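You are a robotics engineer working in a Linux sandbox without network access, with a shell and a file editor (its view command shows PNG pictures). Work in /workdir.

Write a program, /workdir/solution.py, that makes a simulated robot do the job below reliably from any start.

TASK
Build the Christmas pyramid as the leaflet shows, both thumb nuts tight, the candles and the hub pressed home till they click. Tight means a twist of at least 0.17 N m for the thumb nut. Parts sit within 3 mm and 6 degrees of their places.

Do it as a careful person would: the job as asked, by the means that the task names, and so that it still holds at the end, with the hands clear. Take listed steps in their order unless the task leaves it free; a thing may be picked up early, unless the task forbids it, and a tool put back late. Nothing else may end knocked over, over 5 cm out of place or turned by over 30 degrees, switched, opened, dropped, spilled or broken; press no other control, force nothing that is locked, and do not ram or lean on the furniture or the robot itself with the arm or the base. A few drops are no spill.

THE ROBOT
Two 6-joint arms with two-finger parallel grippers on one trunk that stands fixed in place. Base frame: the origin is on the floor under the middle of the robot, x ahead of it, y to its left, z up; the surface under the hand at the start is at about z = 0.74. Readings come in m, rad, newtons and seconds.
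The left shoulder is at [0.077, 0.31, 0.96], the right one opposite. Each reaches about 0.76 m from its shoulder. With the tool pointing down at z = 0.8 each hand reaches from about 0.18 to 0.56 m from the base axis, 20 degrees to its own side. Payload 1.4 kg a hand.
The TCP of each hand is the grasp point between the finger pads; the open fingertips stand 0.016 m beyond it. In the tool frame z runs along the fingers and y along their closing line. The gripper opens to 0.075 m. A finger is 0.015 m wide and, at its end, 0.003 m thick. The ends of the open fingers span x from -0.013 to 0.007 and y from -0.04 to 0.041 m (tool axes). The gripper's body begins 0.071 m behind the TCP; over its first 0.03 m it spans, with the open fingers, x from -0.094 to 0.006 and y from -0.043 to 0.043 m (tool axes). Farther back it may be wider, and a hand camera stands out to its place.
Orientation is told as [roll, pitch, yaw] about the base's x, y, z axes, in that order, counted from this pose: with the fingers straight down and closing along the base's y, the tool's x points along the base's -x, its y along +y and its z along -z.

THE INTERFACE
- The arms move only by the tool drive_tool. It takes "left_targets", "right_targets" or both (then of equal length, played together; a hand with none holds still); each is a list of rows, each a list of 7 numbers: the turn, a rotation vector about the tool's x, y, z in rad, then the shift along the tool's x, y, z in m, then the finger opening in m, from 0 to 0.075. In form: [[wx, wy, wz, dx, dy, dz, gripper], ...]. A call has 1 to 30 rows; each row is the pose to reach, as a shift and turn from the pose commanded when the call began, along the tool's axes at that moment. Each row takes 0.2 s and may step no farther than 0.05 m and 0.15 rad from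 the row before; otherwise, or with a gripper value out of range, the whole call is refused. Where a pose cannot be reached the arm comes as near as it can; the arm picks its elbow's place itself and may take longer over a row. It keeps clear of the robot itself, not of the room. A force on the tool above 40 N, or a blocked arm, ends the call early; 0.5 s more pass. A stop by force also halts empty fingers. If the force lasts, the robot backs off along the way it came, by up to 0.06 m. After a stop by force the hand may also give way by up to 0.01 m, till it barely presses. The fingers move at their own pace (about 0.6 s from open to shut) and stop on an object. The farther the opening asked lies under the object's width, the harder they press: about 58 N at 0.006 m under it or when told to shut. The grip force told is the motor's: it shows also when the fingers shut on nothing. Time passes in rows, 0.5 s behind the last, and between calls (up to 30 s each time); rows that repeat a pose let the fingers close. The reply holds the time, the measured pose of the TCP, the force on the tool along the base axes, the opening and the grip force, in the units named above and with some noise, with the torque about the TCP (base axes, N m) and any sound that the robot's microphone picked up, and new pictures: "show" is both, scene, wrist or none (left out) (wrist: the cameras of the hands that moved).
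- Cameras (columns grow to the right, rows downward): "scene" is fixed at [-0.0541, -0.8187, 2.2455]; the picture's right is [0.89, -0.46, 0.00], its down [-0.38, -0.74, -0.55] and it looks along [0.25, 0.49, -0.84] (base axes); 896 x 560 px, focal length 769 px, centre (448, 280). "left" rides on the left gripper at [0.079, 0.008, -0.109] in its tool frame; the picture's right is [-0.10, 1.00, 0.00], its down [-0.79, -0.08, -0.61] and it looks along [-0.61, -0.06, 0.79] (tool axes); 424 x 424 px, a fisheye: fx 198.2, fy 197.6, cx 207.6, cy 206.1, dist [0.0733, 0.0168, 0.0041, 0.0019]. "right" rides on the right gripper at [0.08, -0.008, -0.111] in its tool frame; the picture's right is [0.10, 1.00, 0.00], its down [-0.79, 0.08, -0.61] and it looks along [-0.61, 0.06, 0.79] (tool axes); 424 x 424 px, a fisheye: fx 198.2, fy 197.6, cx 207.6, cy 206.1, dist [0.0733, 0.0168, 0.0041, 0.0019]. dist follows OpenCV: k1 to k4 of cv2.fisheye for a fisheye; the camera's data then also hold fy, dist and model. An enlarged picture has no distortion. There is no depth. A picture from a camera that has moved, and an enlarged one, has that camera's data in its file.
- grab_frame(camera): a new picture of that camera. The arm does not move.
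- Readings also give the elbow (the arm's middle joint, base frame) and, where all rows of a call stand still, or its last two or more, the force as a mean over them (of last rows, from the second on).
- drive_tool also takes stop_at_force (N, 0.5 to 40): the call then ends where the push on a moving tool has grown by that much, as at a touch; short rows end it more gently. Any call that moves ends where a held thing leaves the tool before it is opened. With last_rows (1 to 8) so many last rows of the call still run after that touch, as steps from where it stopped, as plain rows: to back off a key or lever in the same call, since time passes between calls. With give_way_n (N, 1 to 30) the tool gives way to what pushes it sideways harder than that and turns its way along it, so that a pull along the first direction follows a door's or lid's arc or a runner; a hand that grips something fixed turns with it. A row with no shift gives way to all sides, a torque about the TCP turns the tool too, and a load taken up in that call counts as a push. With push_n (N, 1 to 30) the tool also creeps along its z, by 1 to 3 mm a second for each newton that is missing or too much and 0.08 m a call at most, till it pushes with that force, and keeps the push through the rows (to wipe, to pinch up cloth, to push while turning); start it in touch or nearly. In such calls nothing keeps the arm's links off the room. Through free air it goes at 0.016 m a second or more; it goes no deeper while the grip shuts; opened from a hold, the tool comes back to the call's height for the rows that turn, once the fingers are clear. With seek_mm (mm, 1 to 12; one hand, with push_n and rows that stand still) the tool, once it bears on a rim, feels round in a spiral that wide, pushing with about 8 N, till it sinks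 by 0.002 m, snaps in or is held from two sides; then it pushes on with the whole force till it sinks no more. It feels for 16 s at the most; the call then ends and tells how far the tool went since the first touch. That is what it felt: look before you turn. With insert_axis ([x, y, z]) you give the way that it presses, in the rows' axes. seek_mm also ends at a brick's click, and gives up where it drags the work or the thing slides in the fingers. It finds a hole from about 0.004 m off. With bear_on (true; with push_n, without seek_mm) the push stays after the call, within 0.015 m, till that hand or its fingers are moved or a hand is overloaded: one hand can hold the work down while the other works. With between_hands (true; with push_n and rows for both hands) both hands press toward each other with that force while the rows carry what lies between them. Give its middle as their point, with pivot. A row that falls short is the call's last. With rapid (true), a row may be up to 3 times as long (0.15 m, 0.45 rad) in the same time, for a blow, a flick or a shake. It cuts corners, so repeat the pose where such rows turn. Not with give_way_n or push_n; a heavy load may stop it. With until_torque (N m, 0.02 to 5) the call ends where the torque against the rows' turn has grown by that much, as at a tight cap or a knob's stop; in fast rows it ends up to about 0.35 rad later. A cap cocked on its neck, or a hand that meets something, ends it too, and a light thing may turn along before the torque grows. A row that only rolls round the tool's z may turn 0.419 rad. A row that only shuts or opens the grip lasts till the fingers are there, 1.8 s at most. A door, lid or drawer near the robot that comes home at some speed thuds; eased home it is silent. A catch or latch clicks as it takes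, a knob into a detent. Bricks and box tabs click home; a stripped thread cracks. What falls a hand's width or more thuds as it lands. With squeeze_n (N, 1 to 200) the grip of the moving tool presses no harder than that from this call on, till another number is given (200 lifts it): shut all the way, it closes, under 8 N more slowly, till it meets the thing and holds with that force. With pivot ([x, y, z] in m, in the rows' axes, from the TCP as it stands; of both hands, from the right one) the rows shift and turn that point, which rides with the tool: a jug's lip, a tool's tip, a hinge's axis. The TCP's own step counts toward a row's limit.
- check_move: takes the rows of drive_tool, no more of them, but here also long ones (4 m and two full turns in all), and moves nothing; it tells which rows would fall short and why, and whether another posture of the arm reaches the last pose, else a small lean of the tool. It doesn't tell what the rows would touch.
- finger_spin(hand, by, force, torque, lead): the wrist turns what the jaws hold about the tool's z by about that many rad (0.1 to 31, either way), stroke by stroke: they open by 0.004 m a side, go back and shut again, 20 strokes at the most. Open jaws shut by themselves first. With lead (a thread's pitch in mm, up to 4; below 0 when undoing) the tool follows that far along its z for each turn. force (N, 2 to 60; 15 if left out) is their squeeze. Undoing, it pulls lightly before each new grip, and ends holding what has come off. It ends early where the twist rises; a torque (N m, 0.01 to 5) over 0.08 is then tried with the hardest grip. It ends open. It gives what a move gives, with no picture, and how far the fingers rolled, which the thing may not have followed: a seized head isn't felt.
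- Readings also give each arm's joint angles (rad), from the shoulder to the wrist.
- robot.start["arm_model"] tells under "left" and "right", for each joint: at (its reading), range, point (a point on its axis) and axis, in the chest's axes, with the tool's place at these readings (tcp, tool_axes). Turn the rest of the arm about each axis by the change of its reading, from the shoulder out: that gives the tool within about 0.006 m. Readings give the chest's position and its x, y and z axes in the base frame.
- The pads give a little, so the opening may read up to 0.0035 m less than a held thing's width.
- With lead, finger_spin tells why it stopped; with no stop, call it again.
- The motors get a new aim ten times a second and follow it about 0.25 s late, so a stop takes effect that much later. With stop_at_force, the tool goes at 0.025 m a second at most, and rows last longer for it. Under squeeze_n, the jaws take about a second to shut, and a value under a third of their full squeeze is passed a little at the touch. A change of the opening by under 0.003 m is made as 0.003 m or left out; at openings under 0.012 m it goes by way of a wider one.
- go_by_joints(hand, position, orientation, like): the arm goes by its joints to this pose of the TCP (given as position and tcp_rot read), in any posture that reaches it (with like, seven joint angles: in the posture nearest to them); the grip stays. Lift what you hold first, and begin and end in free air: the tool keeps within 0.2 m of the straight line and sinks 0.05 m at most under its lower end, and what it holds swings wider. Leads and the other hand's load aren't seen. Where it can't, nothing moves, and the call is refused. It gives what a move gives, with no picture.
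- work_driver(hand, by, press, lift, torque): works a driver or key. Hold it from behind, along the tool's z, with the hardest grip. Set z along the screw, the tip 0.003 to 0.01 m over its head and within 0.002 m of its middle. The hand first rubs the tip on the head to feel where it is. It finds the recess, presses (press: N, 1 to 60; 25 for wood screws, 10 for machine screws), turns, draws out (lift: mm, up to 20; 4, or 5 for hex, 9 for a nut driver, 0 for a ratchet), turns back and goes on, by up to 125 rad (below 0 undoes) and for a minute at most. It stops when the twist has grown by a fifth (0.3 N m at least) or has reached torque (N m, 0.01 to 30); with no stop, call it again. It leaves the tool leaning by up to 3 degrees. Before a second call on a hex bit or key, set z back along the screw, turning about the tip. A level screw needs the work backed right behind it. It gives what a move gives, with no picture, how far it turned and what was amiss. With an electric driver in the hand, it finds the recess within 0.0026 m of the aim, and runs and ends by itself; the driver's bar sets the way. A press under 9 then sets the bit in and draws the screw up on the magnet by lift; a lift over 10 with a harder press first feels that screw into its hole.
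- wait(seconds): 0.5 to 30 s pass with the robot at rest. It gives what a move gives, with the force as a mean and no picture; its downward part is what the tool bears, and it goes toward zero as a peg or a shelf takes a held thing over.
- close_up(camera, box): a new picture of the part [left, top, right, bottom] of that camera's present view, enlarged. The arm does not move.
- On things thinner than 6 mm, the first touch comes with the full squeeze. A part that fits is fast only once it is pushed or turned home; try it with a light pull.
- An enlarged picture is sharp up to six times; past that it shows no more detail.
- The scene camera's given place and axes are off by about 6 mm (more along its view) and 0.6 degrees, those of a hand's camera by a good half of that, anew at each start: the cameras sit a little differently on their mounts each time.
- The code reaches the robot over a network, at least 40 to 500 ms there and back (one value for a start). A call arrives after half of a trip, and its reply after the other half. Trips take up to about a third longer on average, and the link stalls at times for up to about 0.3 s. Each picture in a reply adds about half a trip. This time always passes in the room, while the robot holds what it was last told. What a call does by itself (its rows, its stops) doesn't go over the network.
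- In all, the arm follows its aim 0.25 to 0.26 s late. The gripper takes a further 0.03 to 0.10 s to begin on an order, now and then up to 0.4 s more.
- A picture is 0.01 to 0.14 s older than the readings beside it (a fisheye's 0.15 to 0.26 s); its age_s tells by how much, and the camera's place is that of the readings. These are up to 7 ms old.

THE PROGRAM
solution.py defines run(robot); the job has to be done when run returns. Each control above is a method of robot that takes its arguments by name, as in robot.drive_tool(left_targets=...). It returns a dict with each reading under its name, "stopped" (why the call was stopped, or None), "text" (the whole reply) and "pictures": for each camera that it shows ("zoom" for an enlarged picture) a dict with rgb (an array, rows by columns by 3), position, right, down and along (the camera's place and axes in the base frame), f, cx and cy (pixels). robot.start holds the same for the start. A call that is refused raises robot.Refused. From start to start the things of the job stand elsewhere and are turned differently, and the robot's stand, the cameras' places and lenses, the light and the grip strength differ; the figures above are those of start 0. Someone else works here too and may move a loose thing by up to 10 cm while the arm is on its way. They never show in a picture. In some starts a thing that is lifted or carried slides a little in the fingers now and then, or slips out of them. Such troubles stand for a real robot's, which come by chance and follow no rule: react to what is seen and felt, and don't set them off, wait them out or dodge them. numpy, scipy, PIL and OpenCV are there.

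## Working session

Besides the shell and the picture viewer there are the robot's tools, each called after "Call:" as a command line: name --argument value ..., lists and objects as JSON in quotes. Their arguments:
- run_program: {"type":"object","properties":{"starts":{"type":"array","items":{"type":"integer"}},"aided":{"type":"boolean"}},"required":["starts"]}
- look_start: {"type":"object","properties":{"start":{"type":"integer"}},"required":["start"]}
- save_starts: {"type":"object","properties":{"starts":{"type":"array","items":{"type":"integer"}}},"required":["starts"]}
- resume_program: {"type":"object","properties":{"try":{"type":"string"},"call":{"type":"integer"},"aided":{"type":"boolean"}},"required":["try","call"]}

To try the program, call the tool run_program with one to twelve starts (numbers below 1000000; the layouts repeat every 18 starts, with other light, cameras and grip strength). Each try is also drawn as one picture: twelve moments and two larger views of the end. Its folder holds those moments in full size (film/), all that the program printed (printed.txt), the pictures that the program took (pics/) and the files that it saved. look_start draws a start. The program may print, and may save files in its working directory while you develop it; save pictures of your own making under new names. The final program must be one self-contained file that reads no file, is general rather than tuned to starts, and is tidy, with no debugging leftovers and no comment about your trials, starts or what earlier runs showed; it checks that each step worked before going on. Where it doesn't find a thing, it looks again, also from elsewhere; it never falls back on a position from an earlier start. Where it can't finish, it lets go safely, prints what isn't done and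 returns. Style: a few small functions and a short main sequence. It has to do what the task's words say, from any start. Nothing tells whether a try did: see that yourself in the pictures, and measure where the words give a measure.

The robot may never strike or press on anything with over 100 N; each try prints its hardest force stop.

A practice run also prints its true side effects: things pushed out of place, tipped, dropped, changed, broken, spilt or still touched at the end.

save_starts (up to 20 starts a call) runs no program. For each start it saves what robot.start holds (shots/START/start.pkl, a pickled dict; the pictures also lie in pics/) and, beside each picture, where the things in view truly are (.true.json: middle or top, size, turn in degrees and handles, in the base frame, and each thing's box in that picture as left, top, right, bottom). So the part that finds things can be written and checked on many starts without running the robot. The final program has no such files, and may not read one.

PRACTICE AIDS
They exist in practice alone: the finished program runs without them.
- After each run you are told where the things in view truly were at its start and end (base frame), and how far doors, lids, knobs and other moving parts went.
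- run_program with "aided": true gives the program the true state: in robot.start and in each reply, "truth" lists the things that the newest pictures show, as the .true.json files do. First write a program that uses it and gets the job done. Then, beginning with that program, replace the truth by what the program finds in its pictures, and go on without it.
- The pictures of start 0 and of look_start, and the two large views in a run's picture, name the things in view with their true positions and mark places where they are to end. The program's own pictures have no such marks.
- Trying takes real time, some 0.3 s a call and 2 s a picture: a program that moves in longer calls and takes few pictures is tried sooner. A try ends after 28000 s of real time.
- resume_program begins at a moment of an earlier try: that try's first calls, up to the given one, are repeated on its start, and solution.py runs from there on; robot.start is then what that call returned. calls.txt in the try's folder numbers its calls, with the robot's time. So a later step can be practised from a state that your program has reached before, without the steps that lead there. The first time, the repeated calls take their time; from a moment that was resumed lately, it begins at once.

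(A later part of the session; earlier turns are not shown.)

```bash
cd /workdir/dev; cat p01*.py p02*.py p03*.py p04*.py
```

```text
"""Builds the Christmas pyramid with two arms and their hand cameras.

Every part has a small solid model. Its edges are matched to the pictures in one
Kalman filter, which also learns how far the soft arms are from their readings.
"""
import os
os.environ.setdefault('OPENBLAS_NUM_THREADS', '1')
from functools import cache
from itertools import product
import cv2
import numpy as np
from numpy import cos, degrees, pi, radians, sin
from numpy.linalg import inv, norm
from scipy.linalg import block_diag
from scipy.spatial import cKDTree
from scipy.spatial.transform import Rotation

cv2.setNumThreads(1)
MM = 1e-3
X, Y, Z = np.eye(3)
TABLE = 0.74
BOARD_TOP = TABLE + 16 * MM
RANDOM = np.random.default_rng(0)


class Trouble(Exception):
    """A step did not work."""


# ---------------------------------------------------------------- poses

def unit(v):
    v = np.asarray(v, float)
    return v / np.maximum(norm(v, axis=-1, keepdims=True), 1e-12)


def frame(rot=None, at=(0, 0, 0)):
    pose = np.eye(4)
    if rot is not None:
        pose[:3, :3] = rot
    pose[:3, 3] = at
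    return pose


def rotation(vector):
    return cv2.Rodrigues(np.array(vector, float))[0]


def rotvec(pose):
    return Rotation.from_matrix(pose[:3, :3]).as_rotvec()


def twist_of(pose):
    return np.r_[rotvec(pose), pose[:3, 3]]


def turn(vector, about=(0, 0, 0)):
    rot = rotation(vector)
    return frame(rot, about - rot @ np.asarray(about, float))


def shift(vector):
    return frame(None, vector)


def apply(pose, points):
    return np.asarray(points, float) @ pose[:3, :3].T + pose[:3, 3]


def swing(a, b):
    """The smallest rotation vector that takes direction a to direction b."""
    axis = np.cross(a, b)
    angle = np.arctan2(norm(axis), np.dot(a, b))
    return unit(axis if norm(axis) > 1e-9 else np.cross(a, (0.6, 0.8, 0.1))) * angle


def angle_between(a, b):
    return np.arccos(np.clip(np.dot(unit(a), unit(b)), -1, 1))


def adjoint(pose):
    """Maps a small turn and shift in a frame's own axes to a twist about the origin."""
    rot, out = pose[:3, :3], np.zeros((6, 6))
    out[:3, :3] = out[3:, 3:] = rot
    out[3:, :3] = np.cross(pose[:3, 3], rot.T).T
    return out


def blend(a, b, share):
    return frame(a[:3, :3] @ rotation(share * rotvec(inv(a) @ b)), a[:3, 3] + share * (b - a)[:3, 3])


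def spread(turns, shifts):
    """Six standard deviations, from degrees and millimetres."""
    return np.r_[radians(turns) * np.ones(3), MM * np.ones(3) * shifts]


# ---------------------------------------------------------------- shapes (sizes in mm)

# Mean and spread of each material's tone: log brightness, log red/green, log green/blue.
TONES = np.array([
    [-0.05, 0.00, 0.00, 0.30, 0.025, 0.025],   # table
    [0.05, 0.25, 0.155, 0.28, 0.025, 0.035],   # pine
    [-0.10, 0.335, 0.285, 0.28, 0.03, 0.05],   # beech
    [-1.10, 1.35, 0.05, 0.40, 0.35, 0.25],     # red
    [-0.50, 0.39, 0.95, 0.42, 0.06, 0.33],     # gold
    [-0.45, 0.19, 0.10, 0.42, 0.06, 0.10],     # steel
    [-0.05, 0.16, -0.02, 0.30, 0.03, 0.04],    # snow
    [-0.20, 0.24, 0.11, 0.28, 0.035, 0.06],    # wax
    [-1.35, -0.60, 0.45, 0.35, 0.28, 0.17],    # fir
    [-0.70, 0.52, 0.52, 0.30, 0.07, 0.15],     # walnut
    [-1.40, 0.45, 0.35, 0.60, 0.45, 0.40],     # dark: burnt rims, holes
    [-1.60, 0.14, -0.03, 0.45, 0.12, 0.14],    # black
    [-0.15, 0.42, 0.70, 0.40, 0.10, 0.35],     # flame
    [0.00, 0.17, 0.01, 0.35, 0.035, 0.05]])    # paper
TABLETOP, PINE, BEECH, RED, GOLD, STEEL, SNOW, WAX, FIR, WALNUT, DARK, BLACK, FLAME, PAPER = range(14)


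def circle(radius, z=0.0, at=(0, 0), sides=40):
    a = np.arange(sides) * 2 * pi / sides
    return np.c_[at[0] + radius * cos(a), at[1] + radius * sin(a), np.full(sides, z)]


def rectangle(x0, x1, y0, y1, z=0.0):
    return np.array([[x0, y0, z], [x1, y0, z], [x1, y1, z], [x0, y1, z]], float)


class Shape:
    """A solid made of convex slices, with points along its edges and over its faces."""

    def __init__(self, step=1.5, spacing=2.5):
        self.step, self.spacing, self.edges, self.slices, self.skin = step, spacing, [], [], []

    def edge(self, a, b, normals, material, crease=False, hole=False):
        count = int(norm(b - a) / self.step + 0.6) or 1
        if norm(b - a) > 1e-6:
            points = (a + np.outer((np.arange(count) + 0.5) / count, b - a)) * MM
            facts = [*unit(b - a), *normals[0], *normals[1], material, crease, hole]
            self.edges.append(np.c_[points, np.tile(facts, (count, 1))])

    def cover(self, ring, other, normals, material):
        along, across = (np.linspace(0, 1, int(norm(d, axis=1).max() / self.spacing) + 2)[:, None, None]
                         for d in (np.roll(ring, -1, 0) - ring, other - ring))
        a, b = (r + along * (np.roll(r, -1, 0) - r) for r in (ring, other))
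        points = (a + across[..., None] * (b - a)) * MM
        normals = np.broadcast_to(normals, points.shape).reshape(-1, 3)
        self.skin.append(np.c_[points.reshape(-1, 3), normals, np.full(len(normals), material)])

    def loft(self, rings, material, side=None, creases=()):
        """Joins rings that run anticlockwise, from the bottom up."""
        rings, side = np.array(rings, float), material if side is None else side
        after = np.roll(rings, -1, 1)
        walls = unit(np.cross(after[1:] - rings[:-1], rings[1:] - after[:-1]))
        up = unit(np.cross(rings[-1], after[-1]).sum(0))
        faces = [np.tile(-up, (len(rings[0]), 1)), *walls, np.tile(up, (len(rings[0]), 1))]
        for k, ring in enumerate(rings):
            for i, corner in enumerate(ring):
                self.edge(corner, after[k, i], (faces[k][i], faces[k + 1][i]), side, k in creases)
                if k:
                    self.edge(rings[k - 1, i], corner, (faces[k][i - 1], faces[k][i]), side)
            if k and np.dot(ring[0] - rings[k - 1, 0], up) > 1e-6:
                normals = np.vstack([faces[k], up, -up])
                corners = np.vstack(rings[k - 1:k + 1]) * MM
                self.slices.append((np.c_[normals, (corners @ normals.T).max(0)], material, side))
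                self.cover(rings[k - 1], ring, faces[k], side)
        for k in (0, -1):
            self.cover(rings[k], np.tile(rings[k].mean(0), (len(rings[k]), 1)), faces[k], material)
        return self

    def lathe(self, profile, material, at=(0, 0), sides=32, creases=()):
        return self.loft([circle(r, z, at, sides) for r, z in profile], material, creases=creases)

    def box(self, x0, x1, y0, y1, z0, z1, material, pose=np.eye(4)):
        return self.loft([apply(pose, rectangle(x0, x1, y0, y1, z)) for z in (z0, z1)], material)

    def hole(self, outline, normal, material):
        for a, b in zip(outline, np.roll(outline, 1, 0)):
            self.edge(a, b, (normal, unit(outline.mean(0) - (a + b) / 2)), material, hole=True)
        return self

    def done(self):
        edges, skin = np.vstack(self.edges), np.vstack(self.skin)
        self.points, self.tangents, self.one, self.other = np.split(edges[:, :12], 4, axis=1)
        self.material, self.crease, self.is_hole = edges[:, 12].astype(int), *(edges[:, 13:].T > 0)
        most = max(len(s[0]) for s in self.slices)
        self.planes = np.array([np.vstack([p[:1]] * (most - len(p)) + [p]) for p, _, _ in self.slices], 'f4')
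        self.paint = np.array([s[1:] for s in self.slices])
        self.middle = (skin[:, :3].min(0) + skin[:, :3].max(0)) / 2
        self.radius = norm(skin[:, :3] - self.middle, axis=1).max()
        cells = np.round(skin[:, :6] / ([self.spacing * MM] * 3 + [1.5] * 3))
        self.skin = skin[np.unique(cells, axis=0, return_index=True)[1]]
        self.cloud = self.skin[:, :3]
        return self

    def cast(self, origin, rays):
        """How far each unit ray goes till it meets the solid, and what it meets."""
        reach, material = np.full(len(rays), np.inf), np.zeros(len(rays), int)
        offset = self.middle - origin
        near = np.flatnonzero(offset @ offset - np.maximum(rays @ offset, 0) ** 2 < self.radius ** 2)
        if len(near):
            normals = self.planes[..., :3]
            rate = np.tensordot(rays[near].astype('f4'), normals, (1, 2)) + np.float32(1e-9)
            crossing = (self.planes[..., 3] - normals @ origin.astype('f4')) / rate
            entries = np.where(rate < 0, crossing, np.float32(-9))
            entry = entries.max(2)
            entry[(entry > np.where(rate > 0, crossing, np.float32(9)).min(2)) | (entry < 0)] = np.inf
            first, rows = entry.argmin(1), np.arange(len(near))
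            on_wall = entries[rows, first].argmax(1) < normals.shape[1] - 2
            reach[near], material[near] = entry[rows, first], self.paint[first, on_wall.astype(int)]
        return reach, material


def base_shape():
    shape = Shape().lathe([(77.65, 0), (77.7, 12.7), (75.6, 15.5)], BEECH, sides=48)
    shape.lathe([(12, 15.5), (11, 28)], GOLD).hole(circle(3.15, 28, sides=16), Z, GOLD)
    for at in (-62, 62):
        shape.lathe([(2.93, 15.5), (2.93, 122.1), (1.7, 124)], STEEL, (at, 0), 24)
        shape.lathe([(8.5, 15.5), (11.05, 28.8)], GOLD, (0, at)).hole(circle(6.15, 28.8, (0, at), 24), Z, GOLD)
    return shape


def turntable_shape():
    shape = Shape().lathe([(1.5, 0), (2.95, 1.9), (2.95, 132.1), (1.5, 134)], STEEL, sides=24)
    for at in circle(29, sides=3):
        shape.lathe([(11.1, 21.1), (5.1, 33.4), (8.55, 33.4), (2.8, 44.3), (6, 44.3), (0.5, 56.2)], FIR, at, 16)
    return shape.lathe([(43.6, 10.5), (43.6, 15)], SNOW, sides=48, creases=(1,))


def column_shape():
    half = [(9.2, -43), (9.9, -42.2), (9.9, -30), (7.8, -25.9), (9.4, -21), (7.4, -15.4)]
    shape = Shape().lathe(half + [(8.3, 0)] + [(r, -z) for r, z in half[::-1]], RED)
    return shape.hole(circle(3.6, 43, sides=16), Z, RED).hole(circle(3.6, -43, sides=16), -Z, RED)


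def candle_shape():
    return Shape(1).lathe([(5.9, 0), (5.9, 50)], WAX).lathe([(1.6, 50), (3.25, 54.4), (0.6, 64)], FLAME)


def bar_shape():
    corners = np.array([(1, 1), (-1, 1), (-1, -1), (1, -1)]) * (69.7, 5.75)
    outline = np.vstack([circle(6.15, 0, at, 32)[np.arange(8 * k, 8 * k + 9) % 32] for k, at in enumerate(corners)])
    shape = Shape().loft([outline - 5 * Z, outline + 5 * Z], WALNUT)
    for x, face in product((-62, 0, 62), (-1, 1)):
        shape.hole(circle(3.7, 5 * face, (x, 0), 16), face * Z, WALNUT)
    return shape


def nut_shape():
    shape = Shape(1, 2).lathe([(7.6, 0), (7.6, 3), (12.3, 7.2), (12.3, 18.8), (6, 25)], GOLD, creases=(0, 4))
    return shape.hole(circle(3, sides=16), -Z, GOLD)


def hub_shape():
    shape = Shape(1).lathe([(27, 0), (27, 16.2), (26, 17.2)], RED, sides=48)
    for k in range(6):
        shape.hole(apply(turn(Z * k * pi / 3), rectangle(15.85, 22.15, -3.15, 3.15, 17.2)), Z, RED)
    shape.lathe([(6.5, 17.2), (6.5, 35), (7.9, 40.1), (0.5, 50)], GOLD)
    return shape.hole(circle(3, sides=16), -Z, RED)


def vane_shape():
    shape = Shape(1.5, 2).box(-4, 37.5, -4.35, 4.35, 0, 16.1, BEECH)
    shape.loft([rectangle(-w, w, -w, w, z) for w, z in ((2, -11), (2.8, -9.8), (2.8, 0))], BEECH)
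    blade = [(33.8, -7), (80, -20), (90, -14), (90, 14), (80, 20), (33.8, 7)]
    pitch = frame(rotation(X * pi / 6), 12 * Z)
    return shape.loft([apply(pitch, np.c_[blade, [z] * 6]) for z in (-1.5, 1.5)], PINE, DARK, creases=(0, 1))


def board_shape():
    return Shape(3, 4).box(-139, 139, -105, 105, 0, 16, PINE)


def leaflet_shape():
    shape = Shape(5, 7).box(0, 2, -213, 213, 0, 298, PAPER, turn(Y * radians(28)))
    return shape.box(0, 174, -213, 213, 0, 2, PAPER)


def finger_shape(side):
    """A finger in the tool's axes, with its pad at y = 0."""
    levels = [(-63, -91, 10, 2.8, 22), (-51, -91, 9.8, 2.8, 21.5), (-44, -65, 9.3, 2.1, 19), (-34, -47, 8.7, 1.3, 15),
              (-18, -32, 7.7, 0, 9), (-2, -18, 6.9, 0, 5.2), (16, -5.5, 6, 0, 2.7)]
    return Shape(1, 4).loft([rectangle(x0, x1, *sorted((side * y0, side * y1)), z)
                             for z, x0, x1, y0, y1 in levels], BLACK)


def palm_shape(side):
    shape = Shape(9, 11).box(-98, 10, -43, 43, -89, -62, BLACK).box(-96, -76, -20, 20, -110, -89, BLACK)
    shape.lathe([(30, -200), (30, -89)], BLACK, (-44, 0), 16)
    return shape.box(-15, 76, 8 * side - 6, 8 * side + 6, -128, -116, BLACK)


def lens_shape(side):
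    return Shape(9, 11).box(74, 100, 8 * side - 13, 8 * side + 13, -134, -108, BLACK)


SHAPES = {make.__name__[:-6]: make().done() for make in (
    base_shape, turntable_shape, column_shape, candle_shape, bar_shape, nut_shape, hub_shape, vane_shape,
    board_shape, leaflet_shape)}


# ---------------------------------------------------------------- the filter

class Belief:
    """The joint covariance of all bodies' small errors."""

    def __init__(self):
        self.cov, self.bodies = np.zeros((0, 0)), []

    def add(self, body, doubt):
        self.cov = block_diag(self.cov, np.diag(np.square(doubt)))
        self.bodies.append(body)
        return slice(len(self.cov) - len(doubt), len(self.cov))

    def estimates(self):
        return [body.local for body in self.bodies]

    def step(self, estimates, change):
        for body, local in zip(self.bodies, estimates):
            body.local = body.stepped(local, change[body.slot])

    def absorb(self, estimates, link, information, pull):
        """Takes in a measurement of link @ errors that is given by its normal equations."""
        shared = self.cov @ link.T
        gain = shared @ inv(np.eye(len(link)) + information @ link @ shared)
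        self.step(estimates, gain @ pull)
        self.cov -= gain @ information @ shared.T
        self.cov = (self.cov + self.cov.T) / 2


class Body:
    """Something with an uncertain pose in the frame of its parent, or of the room."""

    def __init__(self, belief, local, doubt, parent=None):
        self.belief, self.local, self.parent = belief, local, parent
        self.slot = belief.add(self, doubt)

    @property
    def pose(self):
        return self.parent.pose @ self.local if self.parent else self.local

    def stepped(self, local, change):
        return local @ frame(rotation(change[:3]), change[3:])

    def twist(self):
        """How each error in the belief moves this body."""
        twist = self.parent.twist() if self.parent else np.zeros((6, len(self.belief.cov)))
        twist[:, self.slot] += adjoint(self.pose)
        return twist

    def link(self, other):
        """How each error moves this body against another one, in its own axes."""
        return adjoint(inv(self.pose)) @ (self.twist() - (other.twist() if other else 0))

    def loosen(self, doubt, about=None):
        axes = np.eye(6) if about is None else adjoint(inv(self.pose) @ about)
        self.belief.cov[self.slot, self.slot] += axes @ np.diag(np.square(doubt)) @ axes.T

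    def fade(self, share):
        self.belief.cov[self.slot] *= share
        self.belief.cov[:, self.slot] *= share

    def put(self, local, doubt, parent=None):
        self.local, self.parent = local, parent
        self.fade(0)
        self.loosen(doubt)

    def attach(self, parent):
        change = np.eye(len(self.belief.cov))
        change[self.slot] = self.link(parent)
        self.belief.cov = change @ self.belief.cov @ change.T
        self.local, self.parent = inv(parent.pose) @ self.pose if parent else self.pose, parent

    def tie(self, pose, doubt, other=None):
        """Takes in that the body is at this pose, as far as the doubt in its own axes allows."""
        weight = np.diag(doubt ** -2.0)
        self.belief.absorb(self.belief.estimates(), self.link(other), weight, weight @ twist_of(inv(self.pose) @ pose))


class Part(Body):
    def __init__(self, belief, kind, shape=None):
        super().__init__(belief, np.eye(4), np.zeros(6))
        self.kind, self.shape, self.known, self.fitted = kind, shape or SHAPES[kind], False, False

    @property
    def middle(self):
        return apply(self.pose, self.shape.middle)

    @property
    def cloud(self):
        return apply(self.pose, self.shape.cloud)

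    @property
    def unrest(self):
        """How far the part may have moved unseen, and about which frame."""
        if self.kind in ('finger', 'board', 'leaflet'):
            return None
        if self.kind == 'base' and not self.parent:
            return spread((0.1, 0.1, 5), (5, 5, 0.1)), self.pose
        if self.fitted:
            return spread((2, 2, 10 if self.kind in ('turntable', 'hub') else 2), (0.7, 0.7, 2)), self.pose
        if self.parent:
            return spread((2, 7, 2), (3, 0.7, 4)), self.parent.pose
        return spread(5, (4, 4, 2)), shift(self.middle)

    @property
    def solid(self):
        return self.shape, self.pose
```

```bash
cd /workdir/dev; cat p05*.py p06*.py
```

```text
# ---------------------------------------------------------------- pictures

def tone_of(rgb):
    red, green, blue = np.moveaxis(np.log(rgb + np.float32(8)), -1, 0)
    return np.stack([(red + green + blue) / 3, red - green, green - blue], -1)


def table_tone(rgb):
    """The tone of the green table top, against which all other tones are told."""
    tone = tone_of(cv2.blur(rgb, (5, 5)).astype('f4'))
    green = tone[(tone[..., 0] > 4.6) & (tone[..., 1] < -0.02) & (tone[..., 1] > -0.25)]
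    return np.r_[5.14, np.median(green[:, 1:], axis=0)].astype('f4') if len(green) > 500 else None


def likeness(tone, material):
    mean, width = TONES[material, :3], TONES[material, 3:] + (0, 0.02, 0.03)
    return (1 + np.square((tone - mean) / width).sum(-1) / 8) ** -2


class View:
    """One picture with its lens; the camera is a body whose pose the filter keeps."""

    def __init__(self, picture, camera=None, white=0):
        self.camera, self.white, self.rgb = camera, white, picture['rgb']
        self.focal = np.array([picture['f'], picture.get('fy', picture['f'])])
        self.centre = np.array([picture['cx'], picture['cy']]) - 0.5
        self.size = np.array(self.rgb.shape[1::-1])
        self.bend = np.array(picture['dist']) if picture.get('model') == 'fisheye' else None
        self.smooth = cv2.GaussianBlur(self.rgb.astype('f4'), (0, 0), 0.7)

    def warp(self, theta):
        return theta * np.polyval([*self.bend[::-1], 1], theta ** 2)

    def project(self, local):
        if self.bend is None:
            return self.centre + self.focal * local[..., :2] / np.maximum(local[..., 2:], 1e-3)
        off = np.hypot(local[..., :1], local[..., 1:2]) + 1e-12
        return self.centre + self.focal * local[..., :2] / off * self.warp(np.arctan2(off, local[..., 2:]))

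    def rays(self, pixels):
        flat = (pixels - self.centre) / self.focal
        if self.bend is None:
            return unit(np.c_[flat, np.ones(len(flat))])
        table = np.linspace(0, 1.6, 800)
        theta = np.interp(norm(flat, axis=1), self.warp(table), table)[:, None]
        return np.c_[unit(flat) * sin(theta), cos(theta)]

    def holds(self, pixels, margin=3):
        inside = ((pixels > margin) & (pixels < self.size - 1 - margin)).all(-1)
        return inside if self.bend is None else inside & (norm(pixels - self.centre, axis=-1) < 225)

    def colours(self, pixels):
        return cv2.remap(self.smooth, pixels.astype('f4'), None, cv2.INTER_LINEAR, borderMode=cv2.BORDER_REPLICATE)


def cast(solids, origin, rays):
    """Distance, material and number of the first solid along each ray; the table is number -1."""
    reach = np.where(rays[:, 2] < -0.02, (TABLE - origin[2]) / np.minimum(rays[:, 2], -0.02), 9.0)
    material, number = np.full(len(rays), TABLETOP), np.full(len(rays), -1)
    for k, (shape, pose) in enumerate(solids):
        found, paint = shape.cast(pose[:3, :3].T @ (origin - pose[:3, 3]), rays @ pose[:3, :3])
        nearer = found < reach
        reach[nearer], material[nearer], number[nearer] = found[nearer], paint[nearer], k
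    return reach, material, number


class Outline:
    """The edge points of one solid that a view should show, with their normals in the picture."""

    def __init__(self, view, shape, pose, solids):
        self.view, eye = view, view.camera.pose
        local = inv(eye) @ pose
        sight = unit(apply(inv(local), (0, 0, 0)) - shape.points)
        one, other = (np.einsum('ij,ij->i', normal, sight) for normal in (shape.one, shape.other))
        rim = (one * other < 0) & ~shape.is_hole
        keep = np.flatnonzero(rim | (np.where(shape.is_hole, one, np.minimum(one, other) * shape.crease) > 0.15))
        points = apply(local, shape.points[keep])
        pixels = view.project(points)
        seen = np.flatnonzero(view.holds(pixels) & (points[:, 2] > 0.02))
        gap = np.clip(np.ptp(pixels[seen], axis=0).max() / 35, 2, 8) if len(seen) else 1
        seen = seen[np.unique(np.round(pixels[seen] / gap) @ (1, 4096), return_index=True)[1]]
        keep, points, pixels = keep[seen], points[seen], pixels[seen]
        hole = shape.is_hole[keep]
        slope = np.stack([view.project(points + 1e-5 * axis) - pixels for axis in local[:3, :3].T], -1) / 1e-5
        along = np.einsum('nij,nj->ni', slope, shape.tangents[keep])
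        normal = unit(along[:, ::-1] * (1, -1))
        gain = np.einsum('ni,nij->nj', normal, slope)
        outward = shape.other[keep] + shape.one[keep] * ~hole[:, None]
        sign = np.where(np.einsum('nj,nj->n', gain, outward) < 0, -1, 1)[:, None]
        normal, gain, scale = normal * sign, gain * sign, norm(gain, axis=1)
        reach, behind, _ = cast(solids, eye[:3, 3], view.rays(pixels + 1.5 * normal) @ eye[:3, :3].T)
        slack = 0.5 * MM + np.where(rim[keep], 1.5, 7) / scale
        ok = (reach > norm(points, axis=1) - slack) & (norm(along, axis=1) > 0.25 * scale)
        self.index, self.pixels, self.normal, self.scale = keep[ok], pixels[ok], normal[ok], scale[ok]
        self.inside, self.outside = shape.material[self.index], np.where(hole, DARK, behind)[ok]
        self.rows = np.c_[np.cross(shape.points[self.index], gain[ok]), gain[ok]]
        self.sight = apply(inv(local), (0, 0, 0)) - shape.middle

    def edges(self, reach):
        """Where edges cross each normal within reach, in pixels, and how well they suit the outline."""
        steps, side = np.arange(-reach - 2, reach + 3), self.normal[:, None, ::-1] * (1, -1)
        line = self.pixels[:, None] + steps[:, None] * self.normal[:, None]
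        rgb = sum(self.view.colours(line + k * side) for k in (-1.2, 0, 1.2)) / 3
        tone = tone_of(rgb) - self.view.white
        rise = norm(rgb[:, 2:] - rgb[:, :-2], axis=-1)
        before, here, after = rise[:, :-2], rise[:, 1:-1], rise[:, 2:]
        peak = (here >= after) & (here > before)
        place = steps[2:-2] + peak * 0.5 * (before - after) / np.minimum(before - 2 * here + after, -1e-6)
        jump = norm((tone[:, 3:-1] - tone[:, 1:-3]) * (0.45, 1, 1), axis=-1)
        inside, outside = likeness(tone[:, :-4], self.inside[:, None]), likeness(tone[:, 4:], self.outside[:, None])
        return place, peak * np.clip((jump - 0.012) / 0.1, 0, 1) * (0.08 + inside) * (0.25 + 0.75 * outside)


def best_step(rows, strength, mean, cov, blur):
    """Samples the motions that the belief allows for the one that puts most points on edges."""
    values, vectors = np.linalg.eigh(cov)
    root = vectors * np.sqrt(np.maximum(values, 0))
    moves, reach = (rows @ root).astype('f4'), strength.shape[1] // 2
    starts = (rows @ mean + reach + 0.5).astype('f4')
    centre, width, lines = np.zeros(len(mean)), np.eye(len(mean)), np.arange(len(rows)) * (2 * reach + 1)
    for sigma in np.geomspace(max(blur, 1.3), 1.3, 5):
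        near = cv2.GaussianBlur(strength.astype('f4'), (0, 1), sigma, borderType=cv2.BORDER_CONSTANT)
        merit = np.log(0.06 + near * (2.5 * sigma)).ravel() * min(1, 60 / len(rows))
        tries = centre + RANDOM.standard_normal((500, len(mean))) @ width.T
        places = np.clip(starts + tries.astype('f4') @ moves.T, 0, 2 * reach).astype(int)
        score = merit[lines + places].sum(1) - 0.5 * np.square(tries).sum(1)
        best = tries[np.argsort(-score)[:25]]
        centre = (best.mean(0) + best[0]) / 2
        width = np.linalg.cholesky(0.85 * np.cov(best.T) + 0.15 * width @ width.T + 1e-9 * np.eye(len(mean)))
    return mean + root @ best[0]


class Fit:
    """Moves the estimates till a part's outline lies on the edges in a view; can be kept or undone."""

    def __init__(self, world, part, view):
        self.belief, self.part, self.before = world.belief, part, world.belief.estimates()
        self.change = np.zeros(len(self.belief.cov))
        for stage in range(5):
            self.outline, self.share, self.count = Outline(view, part.shape, part.pose, world.solids()), 0.0, 0
            if len(self.outline.rows) < 10 or self.improve(0.4 ** stage) < 0.7 + 0.3 * stage:
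                break

    def improve(self, trust):
        outline, rows = self.outline, self.outline.rows
        self.link = self.part.link(outline.view.camera)
        shared = self.belief.cov @ self.link.T
        cov, mean = self.link @ shared, -self.link @ self.change
        doubt = trust * np.sqrt(np.mean(np.sum(rows @ cov * rows, axis=1)))
        place, strength = outline.edges(int(np.clip(4 * doubt, 5, 70)))
        step = best_step(rows, strength, mean * (trust == 1), cov * trust ** 2, doubt / 2) if doubt > 1.2 else 0 * mean
        noise = (0.5 ** 2 + (0.08 * MM * outline.scale) ** 2) * max(1, len(rows) / 30)
        for sigma in (2.2, 1.6, 1.2, 1.0, 1.0):
            match = strength * np.exp(-0.5 * np.square((place - (rows @ step)[:, None]) / sigma))
            total = match.sum(1)
            weight, offset = total / (total + 0.03), (match * place).sum(1) / (total + 1e-9)
            self.information = rows.T * (weight / noise) @ rows
            self.pull = rows.T @ (weight / noise * offset) - self.information @ mean
            gain = np.linalg.solve(np.eye(6) + self.information @ cov, self.pull)
            step = mean + cov @ gain
        self.change = shared @ gain
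        self.belief.step(self.before, self.change)
        plain = np.where(outline.inside == outline.outside, 0.3, 1)
        self.share, self.count = np.average(total / (total + 0.06), weights=plain), len(rows)
        self.surprise = np.sqrt(max(gain @ cov @ gain, 0))  #DEV
        return np.sqrt(np.mean(np.square(rows @ step)))

    def keep(self):
        """The models' sizes are not exact, so the distance from the camera counts for less."""
        depth = np.r_[0, 0, 0, self.outline.sight * 0.13 * MM / self.part.shape.radius]
        soften = inv(np.eye(6) + self.information @ (np.diag(spread(0.08, 0.08) ** 2) + np.outer(depth, depth)))
        self.belief.absorb(self.before, self.link, soften @ self.information, soften @ self.pull)

    def undo(self):
        self.belief.step(self.before, 0 * self.change)


# ---------------------------------------------------------------- the arms

DOWN = np.diag([-1.0, 1, -1])
JOINT_PLACES = np.array([[0.06, 0, 0], [0.08, 0, 0], [0.08, 0, 0.264], [0.325, 0, 0.324], [0.325, 0, 0.25],
                         [0.325, 0, 0.2147]])
JOINT_ZERO = np.array([0, 0, pi / 2, pi / 2, pi / 2, 0])
JOINT_LOW = np.array([-1.5, -1.0, 0.45, -1.536, 0.035, -2.059])
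JOINT_HIGH = np.array([1.5, 2.06, 3.05, 1.536, 3.107, 2.059])
STIFFNESS = np.array([80.0, 80, 80, 10, 10, 10])
BALL = unit([corner for corner in product((-1, 0, 1), repeat=3) if any(corner)])


def tool_pose(position, roll=0, pitch=0, yaw=0):
    return frame(Rotation.from_euler('xyz', (roll, pitch, yaw)).as_matrix() @ DOWN, position)


class Linkage(Body):
    """An arm's joints. Its estimates: each joint's offset, sag under weight and play, and the shoulder's shift."""

    def __init__(self, belief, side, chest):
        guess = np.r_[np.zeros(6), 0, 2, 1.5, 10, 10, 0, 2, 0, 0, 0, 1.5, 1.2, 0, 0, 0] * 1e-3
        doubt = np.r_[15, 15, 15, 35, 35, 35, 0, 1, 1, 6, 8, 0, 1, 0.6, 0.6, 1, 1.5, 1.5, 2, 2, 2] * 1e-3
        super().__init__(belief, guess, doubt)
        self.side, self.shoulder = side, chest + 0.3 * side * Y
        self.axes = np.array([-side * Z, Y, Y, Y, side * X, side * Z])
        self.cached = None, None

    def stepped(self, local, change):
        return local + change

    def chain(self, joints):
        """The tool's pose, and a point on each joint's axis with its direction."""
        pose, places, axes = shift(self.shoulder), [], []
        for place, axis, angle in zip(JOINT_PLACES, self.axes, joints - JOINT_ZERO):
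            places.append(apply(pose, place))
            axes.append(pose[:3, :3] @ axis)
            pose = pose @ turn(axis * angle, place)
        return pose @ frame(DOWN, (0.281, 0, 0.0837)), np.array(places), np.array(axes)

    def solve(self, poses):
        """The joints for poses of the tool; where one is too far, the elbow comes out straight."""
        x, y, z = ((poses @ (-0.044, 0, -0.1663, 1))[..., :3] - self.shoulder - JOINT_PLACES[0]).T
        heading, (ahead, left, top) = np.arctan2(y, x), (poses[..., :3, :3] @ DOWN).T.swapaxes(0, 1)
        ahead, left = cos(heading) * ahead + sin(heading) * left, cos(heading) * left - sin(heading) * ahead
        pitch, roll, spin = np.arctan2(ahead[2], top[2]), -np.arcsin(left[2].clip(-1, 1)), np.arctan2(*left[:2])
        out, up = np.hypot(x, y) - 0.02 + 0.074 * sin(pitch), z + 0.074 * cos(pitch)
        upper, fore = 0.264, np.hypot(0.245, 0.06)
        bend = np.arccos(np.clip((out ** 2 + up ** 2 - upper ** 2 - fore ** 2) / (2 * upper * fore), -1, 1))
        lean = np.arctan2(out, up) - np.arctan2(fore * sin(bend), upper + fore * cos(bend))
        elbow = bend + np.arctan2(0.06, 0.245)
        return np.array([-self.side * heading, lean, elbow, pitch + pi - lean - elbow,
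                         pi / 2 + self.side * roll, self.side * spin]).T

    def bends(self, joints, play):
        """How much each estimate turns each joint."""
        tool, places, axes = self.chain(joints)
        middles = [*((places[1:3] + places[2:4]) / 2), places[3], places[4], apply(tool, (-0.044, 0, -0.1))]
        weights = -9.81 * np.outer([1.0, 0.9, 0.4, 0.45, 0.8], Z)
        load = [np.cross(middles[max(j - 1, 0):] - places[j], weights[max(j - 1, 0):]).sum(0) @ axes[j]
                for j in range(6)]
        return np.hstack([np.eye(6), np.diag(load), -np.diag(play)])

    def read(self, joints, reading, play):
        self.joints, self.reading, self.play = joints, reading, play
        self.bending, self.cached = self.bends(joints, play), (None, None)
        self.remainder = inv(self.chain(joints)[0]) @ reading

    def bent(self):
        if self.cached[0] is not self.local:
            self.cached = self.local, self.chain(self.joints + self.bending @ self.local[:18])
        return self.cached[1]

    @property
    def pose(self):
        return shift(self.local[18:]) @ self.bent()[0] @ self.remainder

    def twist(self):
        _, places, axes = self.bent()
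        twist = np.zeros((6, len(self.belief.cov)))
        twist[:, self.slot] = np.c_[np.c_[axes, np.cross(places, axes)].T @ self.bending, np.eye(6)[:, 3:]]
        return twist

    def reading_for(self, true, play=np.zeros(6)):
        return true - self.bends(true, play) @ self.local[:18]


def slack_after(state, steps, gap):
    """Which side of its gap each joint lies on after each step."""
    states = []
    for step in steps:
        state = np.clip(state + step / gap, -1, 1)
        states.append(state)
    return np.array(states)


class Arm:
    def __init__(self, robot, belief, name):
        self.robot, self.name, self.side = robot, name, 1 if name == 'left' else -1
        self.linkage = Linkage(belief, self.side, np.array(robot.start['chest position']))
        self.hand = Body(belief, np.eye(4), spread(0.2, 0.8), self.linkage)
        self.linkage.read(*self.posture(robot.start), np.zeros(6))
        self.clicked = False
        self.note(robot.start)
        self.aim, self.sure, self.opening = self.linkage.reading, False, self.width
        self.held = self.grasp = None
        self.lag, self.droop = np.array([4.4, 12, 9, 9, 10, 7]) * 1e-3, np.array([0, -2, 0, 0, 0, 0]) * 1e-3
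        picture = robot.start['pictures'][name]
        axes = Rotation.from_matrix(np.c_[picture['right'], picture['down'], picture['along']]).as_matrix()
        self.camera = Body(belief, inv(self.aim) @ frame(axes, picture['position']), spread(0.4, 3), self.hand)
        self.lens, self.white = View(picture), table_tone(picture['rgb'])
        self.fingers = [Part(belief, 'finger', finger_shape(side).done()) for side in (-1, 1)]
        self.palm, self.casing = palm_shape(self.side).done(), lens_shape(self.side).done()
        self.place_fingers()

    @property
    def pose(self):
        return self.hand.pose

    @property
    def joints(self):
        return self.solve(self.pose)

    @property
    def motors(self):
        return self.linkage.solve(self.linkage.reading)

    def solve(self, pose):
        return self.linkage.solve(shift(-self.linkage.local[18:]) @ pose @ inv(self.hand.local))

    def pose_at(self, joints):
        return shift(self.linkage.local[18:]) @ self.linkage.chain(joints)[0] @ self.hand.local

    def awkwardness(self, poses):
        """A cost for poses of the tool, which grows near the joints' limits and as the elbow gets straight."""
        motors = self.solve(poses) - self.linkage.bending @ self.linkage.local[:18]
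        leeway = np.minimum(motors - JOINT_LOW, JOINT_HIGH - motors).min(-1)
        cost = (3 * np.maximum(0.23 - leeway, 0) + 1.2 * np.maximum(1.45 - motors[..., 2], 0)
                + 0.1 * np.abs(motors[..., 5]) + 0.2 * np.abs(motors[..., 4] - pi / 2))
        return np.where(leeway > 0.03, cost, np.inf)

    def posture(self, reply):
        joints = np.delete(reply[self.name + '_joint angles'], 2)
        told = tool_pose(reply[self.name + '_position'], *reply[self.name + '_tcp_rot'])
        return joints, frame(blend(told, self.linkage.chain(joints)[0], 0.5)[:3, :3], told[:3, 3])

    def note(self, reply):
        self.width = reply[self.name + '_gripper_width']
        self.torque = reply[self.name + '_wrist_torque'][2]
        self.clicked |= 'snap' in reply['text'] or 'click' in reply['text']

    def place_fingers(self):
        for side, finger in zip((-1, 1), self.fingers):
            finger.put(shift(side * self.width / 2 * Y), spread(0.05, (0.1, 0.3, 0.1)), self.hand)

    def moved(self, reply, path=()):
        """Takes in the readings after a move along a path of joint angles."""
        joints, reading = self.posture(reply)
        steps = np.diff([self.motors, *path, self.linkage.solve(reading)], axis=0)
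        self.linkage.read(joints, reading, slack_after(self.linkage.play, steps, 0.003)[-1])
        kept = np.exp(-norm(steps.sum(0)) / 0.5)
        self.hand.local = blend(np.eye(4), self.hand.local, kept)
        self.hand.fade(kept)
        self.hand.loosen(np.hypot(np.sqrt(1 - kept ** 2) * spread(0.2, 0.8), spread(0.06, 0.15)))
        self.note(reply)
        self.place_fingers()

    def drive(self, aims, path=(), **options):
        """Tells the arm some joint angles, one for each row."""
        poses = [self.linkage.chain(joints)[0] for joints in np.clip(aims, JOINT_LOW, JOINT_HIGH)]
        for start in range(0, len(poses), 30):
            rows = [[*map(float, twist_of(inv(self.aim) @ pose)), float(self.opening)] for pose in poses[start:][:30]]
            reply = self.robot.drive_tool(**{self.name + '_targets': rows}, **options)
            self.aim = poses[start:][:30][-1]
            self.note(reply)
            dev_call(self, poses, options, reply)  #DEV
            if reply['stopped']:
                self.interrupted(reply)
                raise Trouble(f'the {self.name} hand was stopped: {reply["stopped"]}')
        self.moved(reply, path)
        return reply

    def interrupted(self, reply):
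        self.moved(reply)
        self.hand.loosen(spread(0.3, 1))
        self.aim, self.sure = self.linkage.reading, False

    def pin_aim(self):
        """Rows count from the pose last told, so after a stop that pose is told anew."""
        angles = Rotation.from_matrix(self.aim[:3, :3] @ DOWN).as_euler('xyz')
        reply = self.robot.go_by_joints(hand=self.name, position=self.aim[:3, 3].tolist(), orientation=angles.tolist())
        dev_call(self, [self.aim], dict(pin=1), reply)  #DEV
        self.moved(reply)
        self.sure = not reply['stopped']

    @property
    def lead(self):
        return self.linkage.solve(self.aim) - self.motors

    def follow(self, path, rest=0, free=True, **options):
        """Drives along true joint angles, leading each motor by the lag of its friction, which it learns."""
        steps = np.diff([self.joints, *path], axis=0)
        plays = slack_after(self.linkage.play, steps, 0.003)
        motors = np.array([self.linkage.reading_for(*state) for state in zip(path, plays)])
        sides = slack_after(np.clip((self.lead - self.droop) / self.lag, -1, 1), steps, 0.0015)
        aims = motors + self.droop + sides * self.lag
        reply = self.drive([*aims, *aims[-1:].repeat(rest, 0)], motors[:-2], **options)
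        miss = self.lead - self.droop - sides[-1] * self.lag
        dev_log('     miss', (miss * 1000).round(0), sides[-1].round(1), (self.pose - self.pose_at(path[-1]))[:3, 3] * 1000)  #DEV
        if free and self.sure:
            telling = (np.abs(slack_after(np.zeros(6), steps, 0.012)[-1]) == 1) * np.clip(miss, -0.008, 0.008)
            self.lag = np.maximum(self.lag + 0.1 * telling * sides[-1], 0.002)
            self.droop = self.droop + 0.1 * telling
        return reply

    def bear(self, force, at):
        """Pushes straight down with a point of the tool, by leading each joint as far as its softness asks."""
        _, places, axes = self.linkage.chain(self.joints)
        lead = np.cross(axes, at - places) @ (-force * Z) / STIFFNESS
        start, end = self.linkage.solve(self.aim), self.motors + self.droop + lead + np.clip(lead, -self.lag, self.lag)
        self.drive([*np.linspace(start, end, int(np.abs(end - start).max() / 0.035) + 3)[1:], end])

    def slide(self, *poses, pace=10 * MM, **options):
        """Moves the tool along straight lines."""
        path = []
        for a, b in zip([self.pose, *poses], poses):
            count = int(max(norm((b - a)[:3, 3]) / pace, norm(rotvec(inv(a) @ b)) / 0.07)) + 2
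            path += [self.solve(blend(a, b, share)) for share in np.linspace(0, 1, count + 1)[1:]]
        return self.follow(path, **options)

    def sweep(self, corners, **options):
        """Moves by the joints through some postures, starting and ending gently."""
        corners = np.array([self.joints, *corners])
        fine = np.vstack([np.linspace(a, b, 12, endpoint=False) for a, b in zip(corners, corners[1:])] + [corners[-1]])
        poses = [self.pose_at(joints) for joints in fine]
        rows = np.cumsum([0] + [max(norm((b - a)[:3, 3]) / 0.03, norm(rotvec(inv(a) @ b)) / 0.1) + 1e-6
                                for a, b in zip(poses, poses[1:])])
        speeds = np.r_[0.4, np.ones(int(rows[-1])), 0.6, 0.25]
        marks = np.cumsum(speeds) / speeds.sum() * rows[-1]
        return self.follow(np.transpose([np.interp(marks, rows, joint) for joint in fine.T]), **options)

    def grip(self, opening, **options):
        self.opening = np.clip(opening, 0, 0.075)
        return self.drive([self.motors + self.droop], **options)

    def solids(self):
        return [(self.palm, self.pose)] + [finger.solid for finger in self.fingers]

    def balls(self, joints):
        """Middles of balls that hold the links from the elbow to the wrist."""
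        _, places, axes = self.linkage.chain(joints)
        return np.vstack([np.linspace(places[2], places[3], 7),
                          np.linspace(places[4], places[4] + 0.06 * self.side * axes[4], 3)])

    def skin(self, opening):
        """Points over the hand in the tool's axes."""
        fingers = [finger.shape.cloud + side * opening / 2 * Y for side, finger in zip((-1, 1), self.fingers)]
        return np.vstack([*fingers, self.palm.cloud, self.casing.cloud])

    def obstacle(self, pose):
        balls = self.balls(self.solve(pose))[:, None] + 0.055 * BALL
        return np.vstack([apply(pose, self.skin(self.width)), balls.reshape(-1, 3)])
```

```bash
cd /workdir/dev; cat p07*.py p09*.py
```

```text
# ---------------------------------------------------------------- the world

KIT = dict(board=2, leaflet=1, base=1, turntable=1, bar=1, hub=1, column=2, vane=6, candle=2, nut=2)
GOOD_FIT = 0.55


class World:
    def __init__(self, robot):
        self.robot, self.belief = robot, Belief()
        self.arms = self.left, self.right = [Arm(robot, self.belief, name) for name in ('left', 'right')]
        self.parts = [Part(self.belief, kind) for kind, count in KIT.items() for _ in range(count)]
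        self.base = self.all('base')[0]

    def all(self, kind):
        return [part for part in self.parts if part.kind == kind]

    def known(self):
        return [part for part in self.parts if part.known]

    def other(self, arm):
        return self.left if arm is self.right else self.right

    def solids(self, but=None):
        return [part.solid for part in self.known() if part is not but] + self.left.solids() + self.right.solids()

    def shoot(self, arm, points=None):
        """A new picture of a hand's camera, enlarged round some points if they are given."""
        if points is None:
            return View(self.robot.grab_frame(camera=arm.name)['pictures'][arm.name], arm.camera, arm.white)
        pixels = arm.lens.project(apply(inv(arm.camera.pose), points))
        side = int(np.clip(np.ptp(pixels, axis=0).max() + 16, 72, 280))
        left, top = np.clip((pixels.min(0) + pixels.max(0) - side) / 2, 2, arm.lens.size - side - 2).astype(int).tolist()
        reply = self.robot.close_up(camera=arm.name, box=[left, top, left + side, top + side])
        return View(reply['pictures']['zoom'], arm.camera, arm.white)

    def track(self, view, part):
        """Fits a part as if it had stayed, and as if it had moved; keeps the better fit if it is good."""
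        fit, cov = Fit(self, part, view), self.belief.cov.copy()
        fit.undo()
        if part.unrest is not None and fit.share < 0.85 and (fit.count > 20 or not fit.count):
            part.loosen(*part.unrest)
            loose = Fit(self, part, view)
            loose.undo()
            if loose.share > max(fit.share + 0.08, GOOD_FIT) and loose.count > max(20, 0.6 * fit.count):
                fit = loose
                DEV['fits'].append('MOVED')  #DEV
            else:
                self.belief.cov = cov
        dev_fit(self, fit)  #DEV
        if fit.share > GOOD_FIT:
            fit.keep()
        return fit.share > GOOD_FIT

    def see(self, view, parts):
        """Fits parts to a view, one after the other; tells which of them were found there."""
        found = [part for part in parts if self.track(view, part)]
        dev_views(self, view, parts, found)  #DEV
        return found


class Room:
    """What one arm must keep clear of, as things stand now."""

    def __init__(self, world, arm, other_poses=None):
        self.arm, self.skins, other = arm, {}, world.other(arm)
        clouds = [part.cloud for part in world.known() if part is not arm.held]
        clouds += [other.obstacle(pose) for pose in ([other.pose] if other_poses is None else other_poses)]
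        self.tree = cKDTree(np.vstack(clouds), balanced_tree=False)
        self.load = apply(arm.held.local, arm.held.shape.cloud[::3]) if arm.held else None

    def distances(self, points):
        nearest = self.tree.query(points, distance_upper_bound=0.025)[0]
        return np.minimum(np.minimum(nearest, 0.025), np.minimum(points[:, 2] - TABLE + MM, points[:, 0] - 0.11))

    def gap(self, pose, opening, loaded=False):
        """The arm's least distance from things beyond a margin, which grows away from the fingertips."""
        if opening not in self.skins:
            skin = self.arm.skin(opening)
            self.skins[opening] = skin, np.clip(0.07 * norm(skin * (1, 0, 1) - 0.016 * Z, axis=1) + 2 * MM, 0, 0.011)
        skin, margin = self.skins[opening]
        gaps = [self.distances(apply(pose, skin)) - margin,
                self.tree.query(self.arm.balls(self.arm.solve(pose)), distance_upper_bound=0.08)[0] - 0.05]
        if loaded and self.load is not None:
            gaps.append(self.distances(apply(pose, self.load)) - 3 * MM)
        return min(gap.min() for gap in gaps)

    def passable(self, corners, opening, end_gaps):
        """Whether a way by the joints is free; more room is asked for away from its ends."""
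        corners = np.array(corners)
        way = np.vstack([np.linspace(a, b, int(np.abs(b - a) @ (25, 25, 20, 14, 12, 7)) + 3)[1:]
                         for a, b in zip(corners, corners[1:])])[:-1]
        for joints in way[RANDOM.permutation(len(way))]:
            wanted = min(0.012, *(gap - MM + 0.02 * norm(joints - end) for gap, end in zip(end_gaps, corners[[0, -1]])))
            if self.gap(self.arm.pose_at(joints), opening, True) < wanted:
                return False
        return True


def travel(world, arm, pose, opening=None, rest=1):
    """Takes the hand to a pose by a free way, with its fingers going to an opening."""
    if not arm.sure:
        arm.pin_aim()
    room, start, end = Room(world, arm), arm.joints, arm.solve(pose)
    opening = arm.opening if opening is None else opening
    widest = max(arm.width, opening)
    end_gaps = [min(room.gap(at, widest, True), 4 * MM) for at in (arm.pose, pose)]
    for attempt in range(80):
        lift = np.array([0, -0.25, -0.6, 0.5, 0, 0]) * 0.12 * min(attempt, 6)
        stray = RANDOM.standard_normal((2, 6)) * min(0.012 * max(attempt - 6, 0), 0.4)
        vias = np.clip([start, end] + lift + stray, JOINT_LOW + 0.12, JOINT_HIGH - 0.12)
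        corners = [*vias, end] if attempt else [end]
        if room.passable([start, *corners], widest, end_gaps):
            break
    else:
        raise Trouble(f'the {arm.name} hand has no free way')
    dev_log('travel', arm.name, attempt, np.array(end_gaps) * 1000)  #DEV
    arm.opening = opening
    arm.sweep(corners, rest=rest)


def park(world, arm):
    pose = tool_pose((0.26, 0.42 * arm.side, 0.99), yaw=0.5 * arm.side)
    if norm(arm.pose[:3, 3] - pose[:3, 3]) > 0.03:
        travel(world, arm, pose)


# ---------------------------------------------------------------- grasps

SPINS = [turn(Z * k * pi / 12) for k in range(24)]
FLIPS = [np.eye(4), turn(Z * pi), turn(X * pi), turn(Y * pi)]
SYMMETRIES = dict(base=FLIPS[:2], turntable=SPINS, candle=SPINS, nut=SPINS, hub=SPINS, vane=FLIPS[:1], bar=FLIPS,
                  column=[flip @ spin for flip in FLIPS[::2] for spin in SPINS])

# Where each part may be pinched: x and z on it, how far the fingertips pass that point, its width there, a cost.
PINCHES = dict(base=[(0, 22.5, 4, 23, 0)],
               turntable=[(0, 82, 14, 6, 0), (0, 122, 9, 6, 0.5)],
               candle=[(0, 38, 11, 11.8, 0), (0, 38, 3.5, 11.8, 0.3), (0, 12, 3.5, 11.8, 1)],
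               column=[(0, 36, 11, 20, 0), (0, 36, 6, 20, 0.2)],
               bar=[(0, 0, 2.5, 24, 0), (0, 0, 1, 24, 0.2), (31, 0, 2.5, 24, 0.4), (50, 0, 2, 24, 0.8)],
               nut=[(0, 13, 5, 24.6, 0), (0, 13, 3.5, 24.6, 0.3)],
               hub=[(0, 29, 9, 14, 0), (0, 9, 5, 54, 0.6)],
               vane=[(9, 9, 6, 8.7, 0), (9, 9, 3.5, 8.7, 0.2), (26, 8, 4, 8.7, 1), (0, -6, 4, 5.6, 1)])
CLEAR = dict(base=30, turntable=76, candle=48, column=34, bar=60, nut=34, hub=42, vane=36)


class Grasp:
    """A pose of the tool in a part's frame."""

    def __init__(self, kind, pose, width, depth, cost):
        self.kind, self.pose, self.width, self.depth, self.cost = kind, pose, width, depth, cost
        self.clear = CLEAR[kind] * MM
        self.wide, self.ajar = round(width + 0.014, 4), round(width + 0.009, 4)

    def turned(self, symmetry):
        return Grasp(self.kind, symmetry @ self.pose, self.width, self.depth, self.cost)


@cache
def grasps(kind):
    """All pinches of a part in which nothing but the pads touches it, the best first."""
    found, yaws = [], dict(vane=(0, 180), base=(60, 75, 90, 105, 120), bar=(0, 180)).get(kind, (0,))
    hand = np.vstack([finger_shape(1).done().cloud, palm_shape(1).done().cloud])
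    tree = cKDTree(hand)
    for (x, z, depth, width, cost), pitch, yaw in product(PINCHES[kind], radians(range(-180, 180, 15)), radians(yaws)):
        pose = tool_pose((x * MM, 0, z * MM), 0, pitch, yaw) @ shift((depth - 16) * MM * Z)
        cloud = apply(inv(pose), SHAPES[kind].cloud)
        cloud[:, 1] = np.abs(cloud[:, 1]) - width * MM / 2
        beside = cloud[(cloud[:, 1] > MM) | (cloud[:, 2] < -0.055)]
        if not len(beside) or tree.query(beside, distance_upper_bound=0.01)[0].min() > 2.5 * MM:
            found.append(Grasp(kind, pose, width * MM, depth * MM, cost + min(abs(pitch), 1.2)))
    return sorted(found, key=lambda grasp: grasp.cost)


def backed(pose, distance):
    return pose @ shift(-distance * Z)


def raised(pose, height):
    return shift(height * Z) @ pose


def easiest(room, poses, opening, clear, rise):
    """Of some tool poses, the cost and number of the best one that the hand can back away from and rise from."""
    poses = np.array(poses)
    ways = np.array([poses, raised(poses, rise), backed(poses, 0.015), backed(poses, clear)])
    costs = np.max([room.arm.awkwardness(way) for way in ways], axis=0)
    for k in np.argsort(costs)[:np.isfinite(costs).sum()]:
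        if all(room.gap(pose, opening) > 0 for pose in ways[:, k]):
            return costs[k], k
    return np.inf, None


def pick_cost(room, part, grasp):
    """The cost of taking a part from where it lies, and the grasp turned as suits best."""
    turned = [grasp.turned(symmetry) for symmetry in SYMMETRIES[part.kind]]
    cost, k = easiest(room, [part.pose @ option.pose for option in turned], grasp.wide, grasp.clear, 0.03)
    return cost, turned[k or 0]


def put_cost(room, step, grasp):
    """The cost of putting a part held so in a seat, and its best pose there on the host."""
    goals = step.goals()
    cost, k = easiest(room, step.host.pose @ goals @ grasp.pose, grasp.ajar, grasp.clear, step.rise)
    return cost + grasp.cost, goals[k or 0]


def plan_pick(world, part, step):
    """The arm and grasp for a part: best of all one that also serves to put it in its seat."""
    best = np.inf, None, None
    for arm in sorted(world.arms, key=lambda arm: -arm.side * part.middle[1]):
        room = Room(world, arm, [])
        for grasp in grasps(part.kind):
            if grasp.cost < best[0]:
                cost, turned = pick_cost(room, part, grasp)
                if cost + grasp.cost < best[0]:
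                    cost += min(put_cost(room, step, turned)[0], 10 + grasp.cost)
                    best = min(best, (cost, arm, turned), key=lambda option: option[0])
    if best[1] is None:
        raise Trouble(f'no hand can take the {part.kind} where it lies')
    dev_log('plan', part.kind, best[1].name, '%.2f' % best[0], dev_fmt(best[2].pose))  #DEV
    return best[1:]
```

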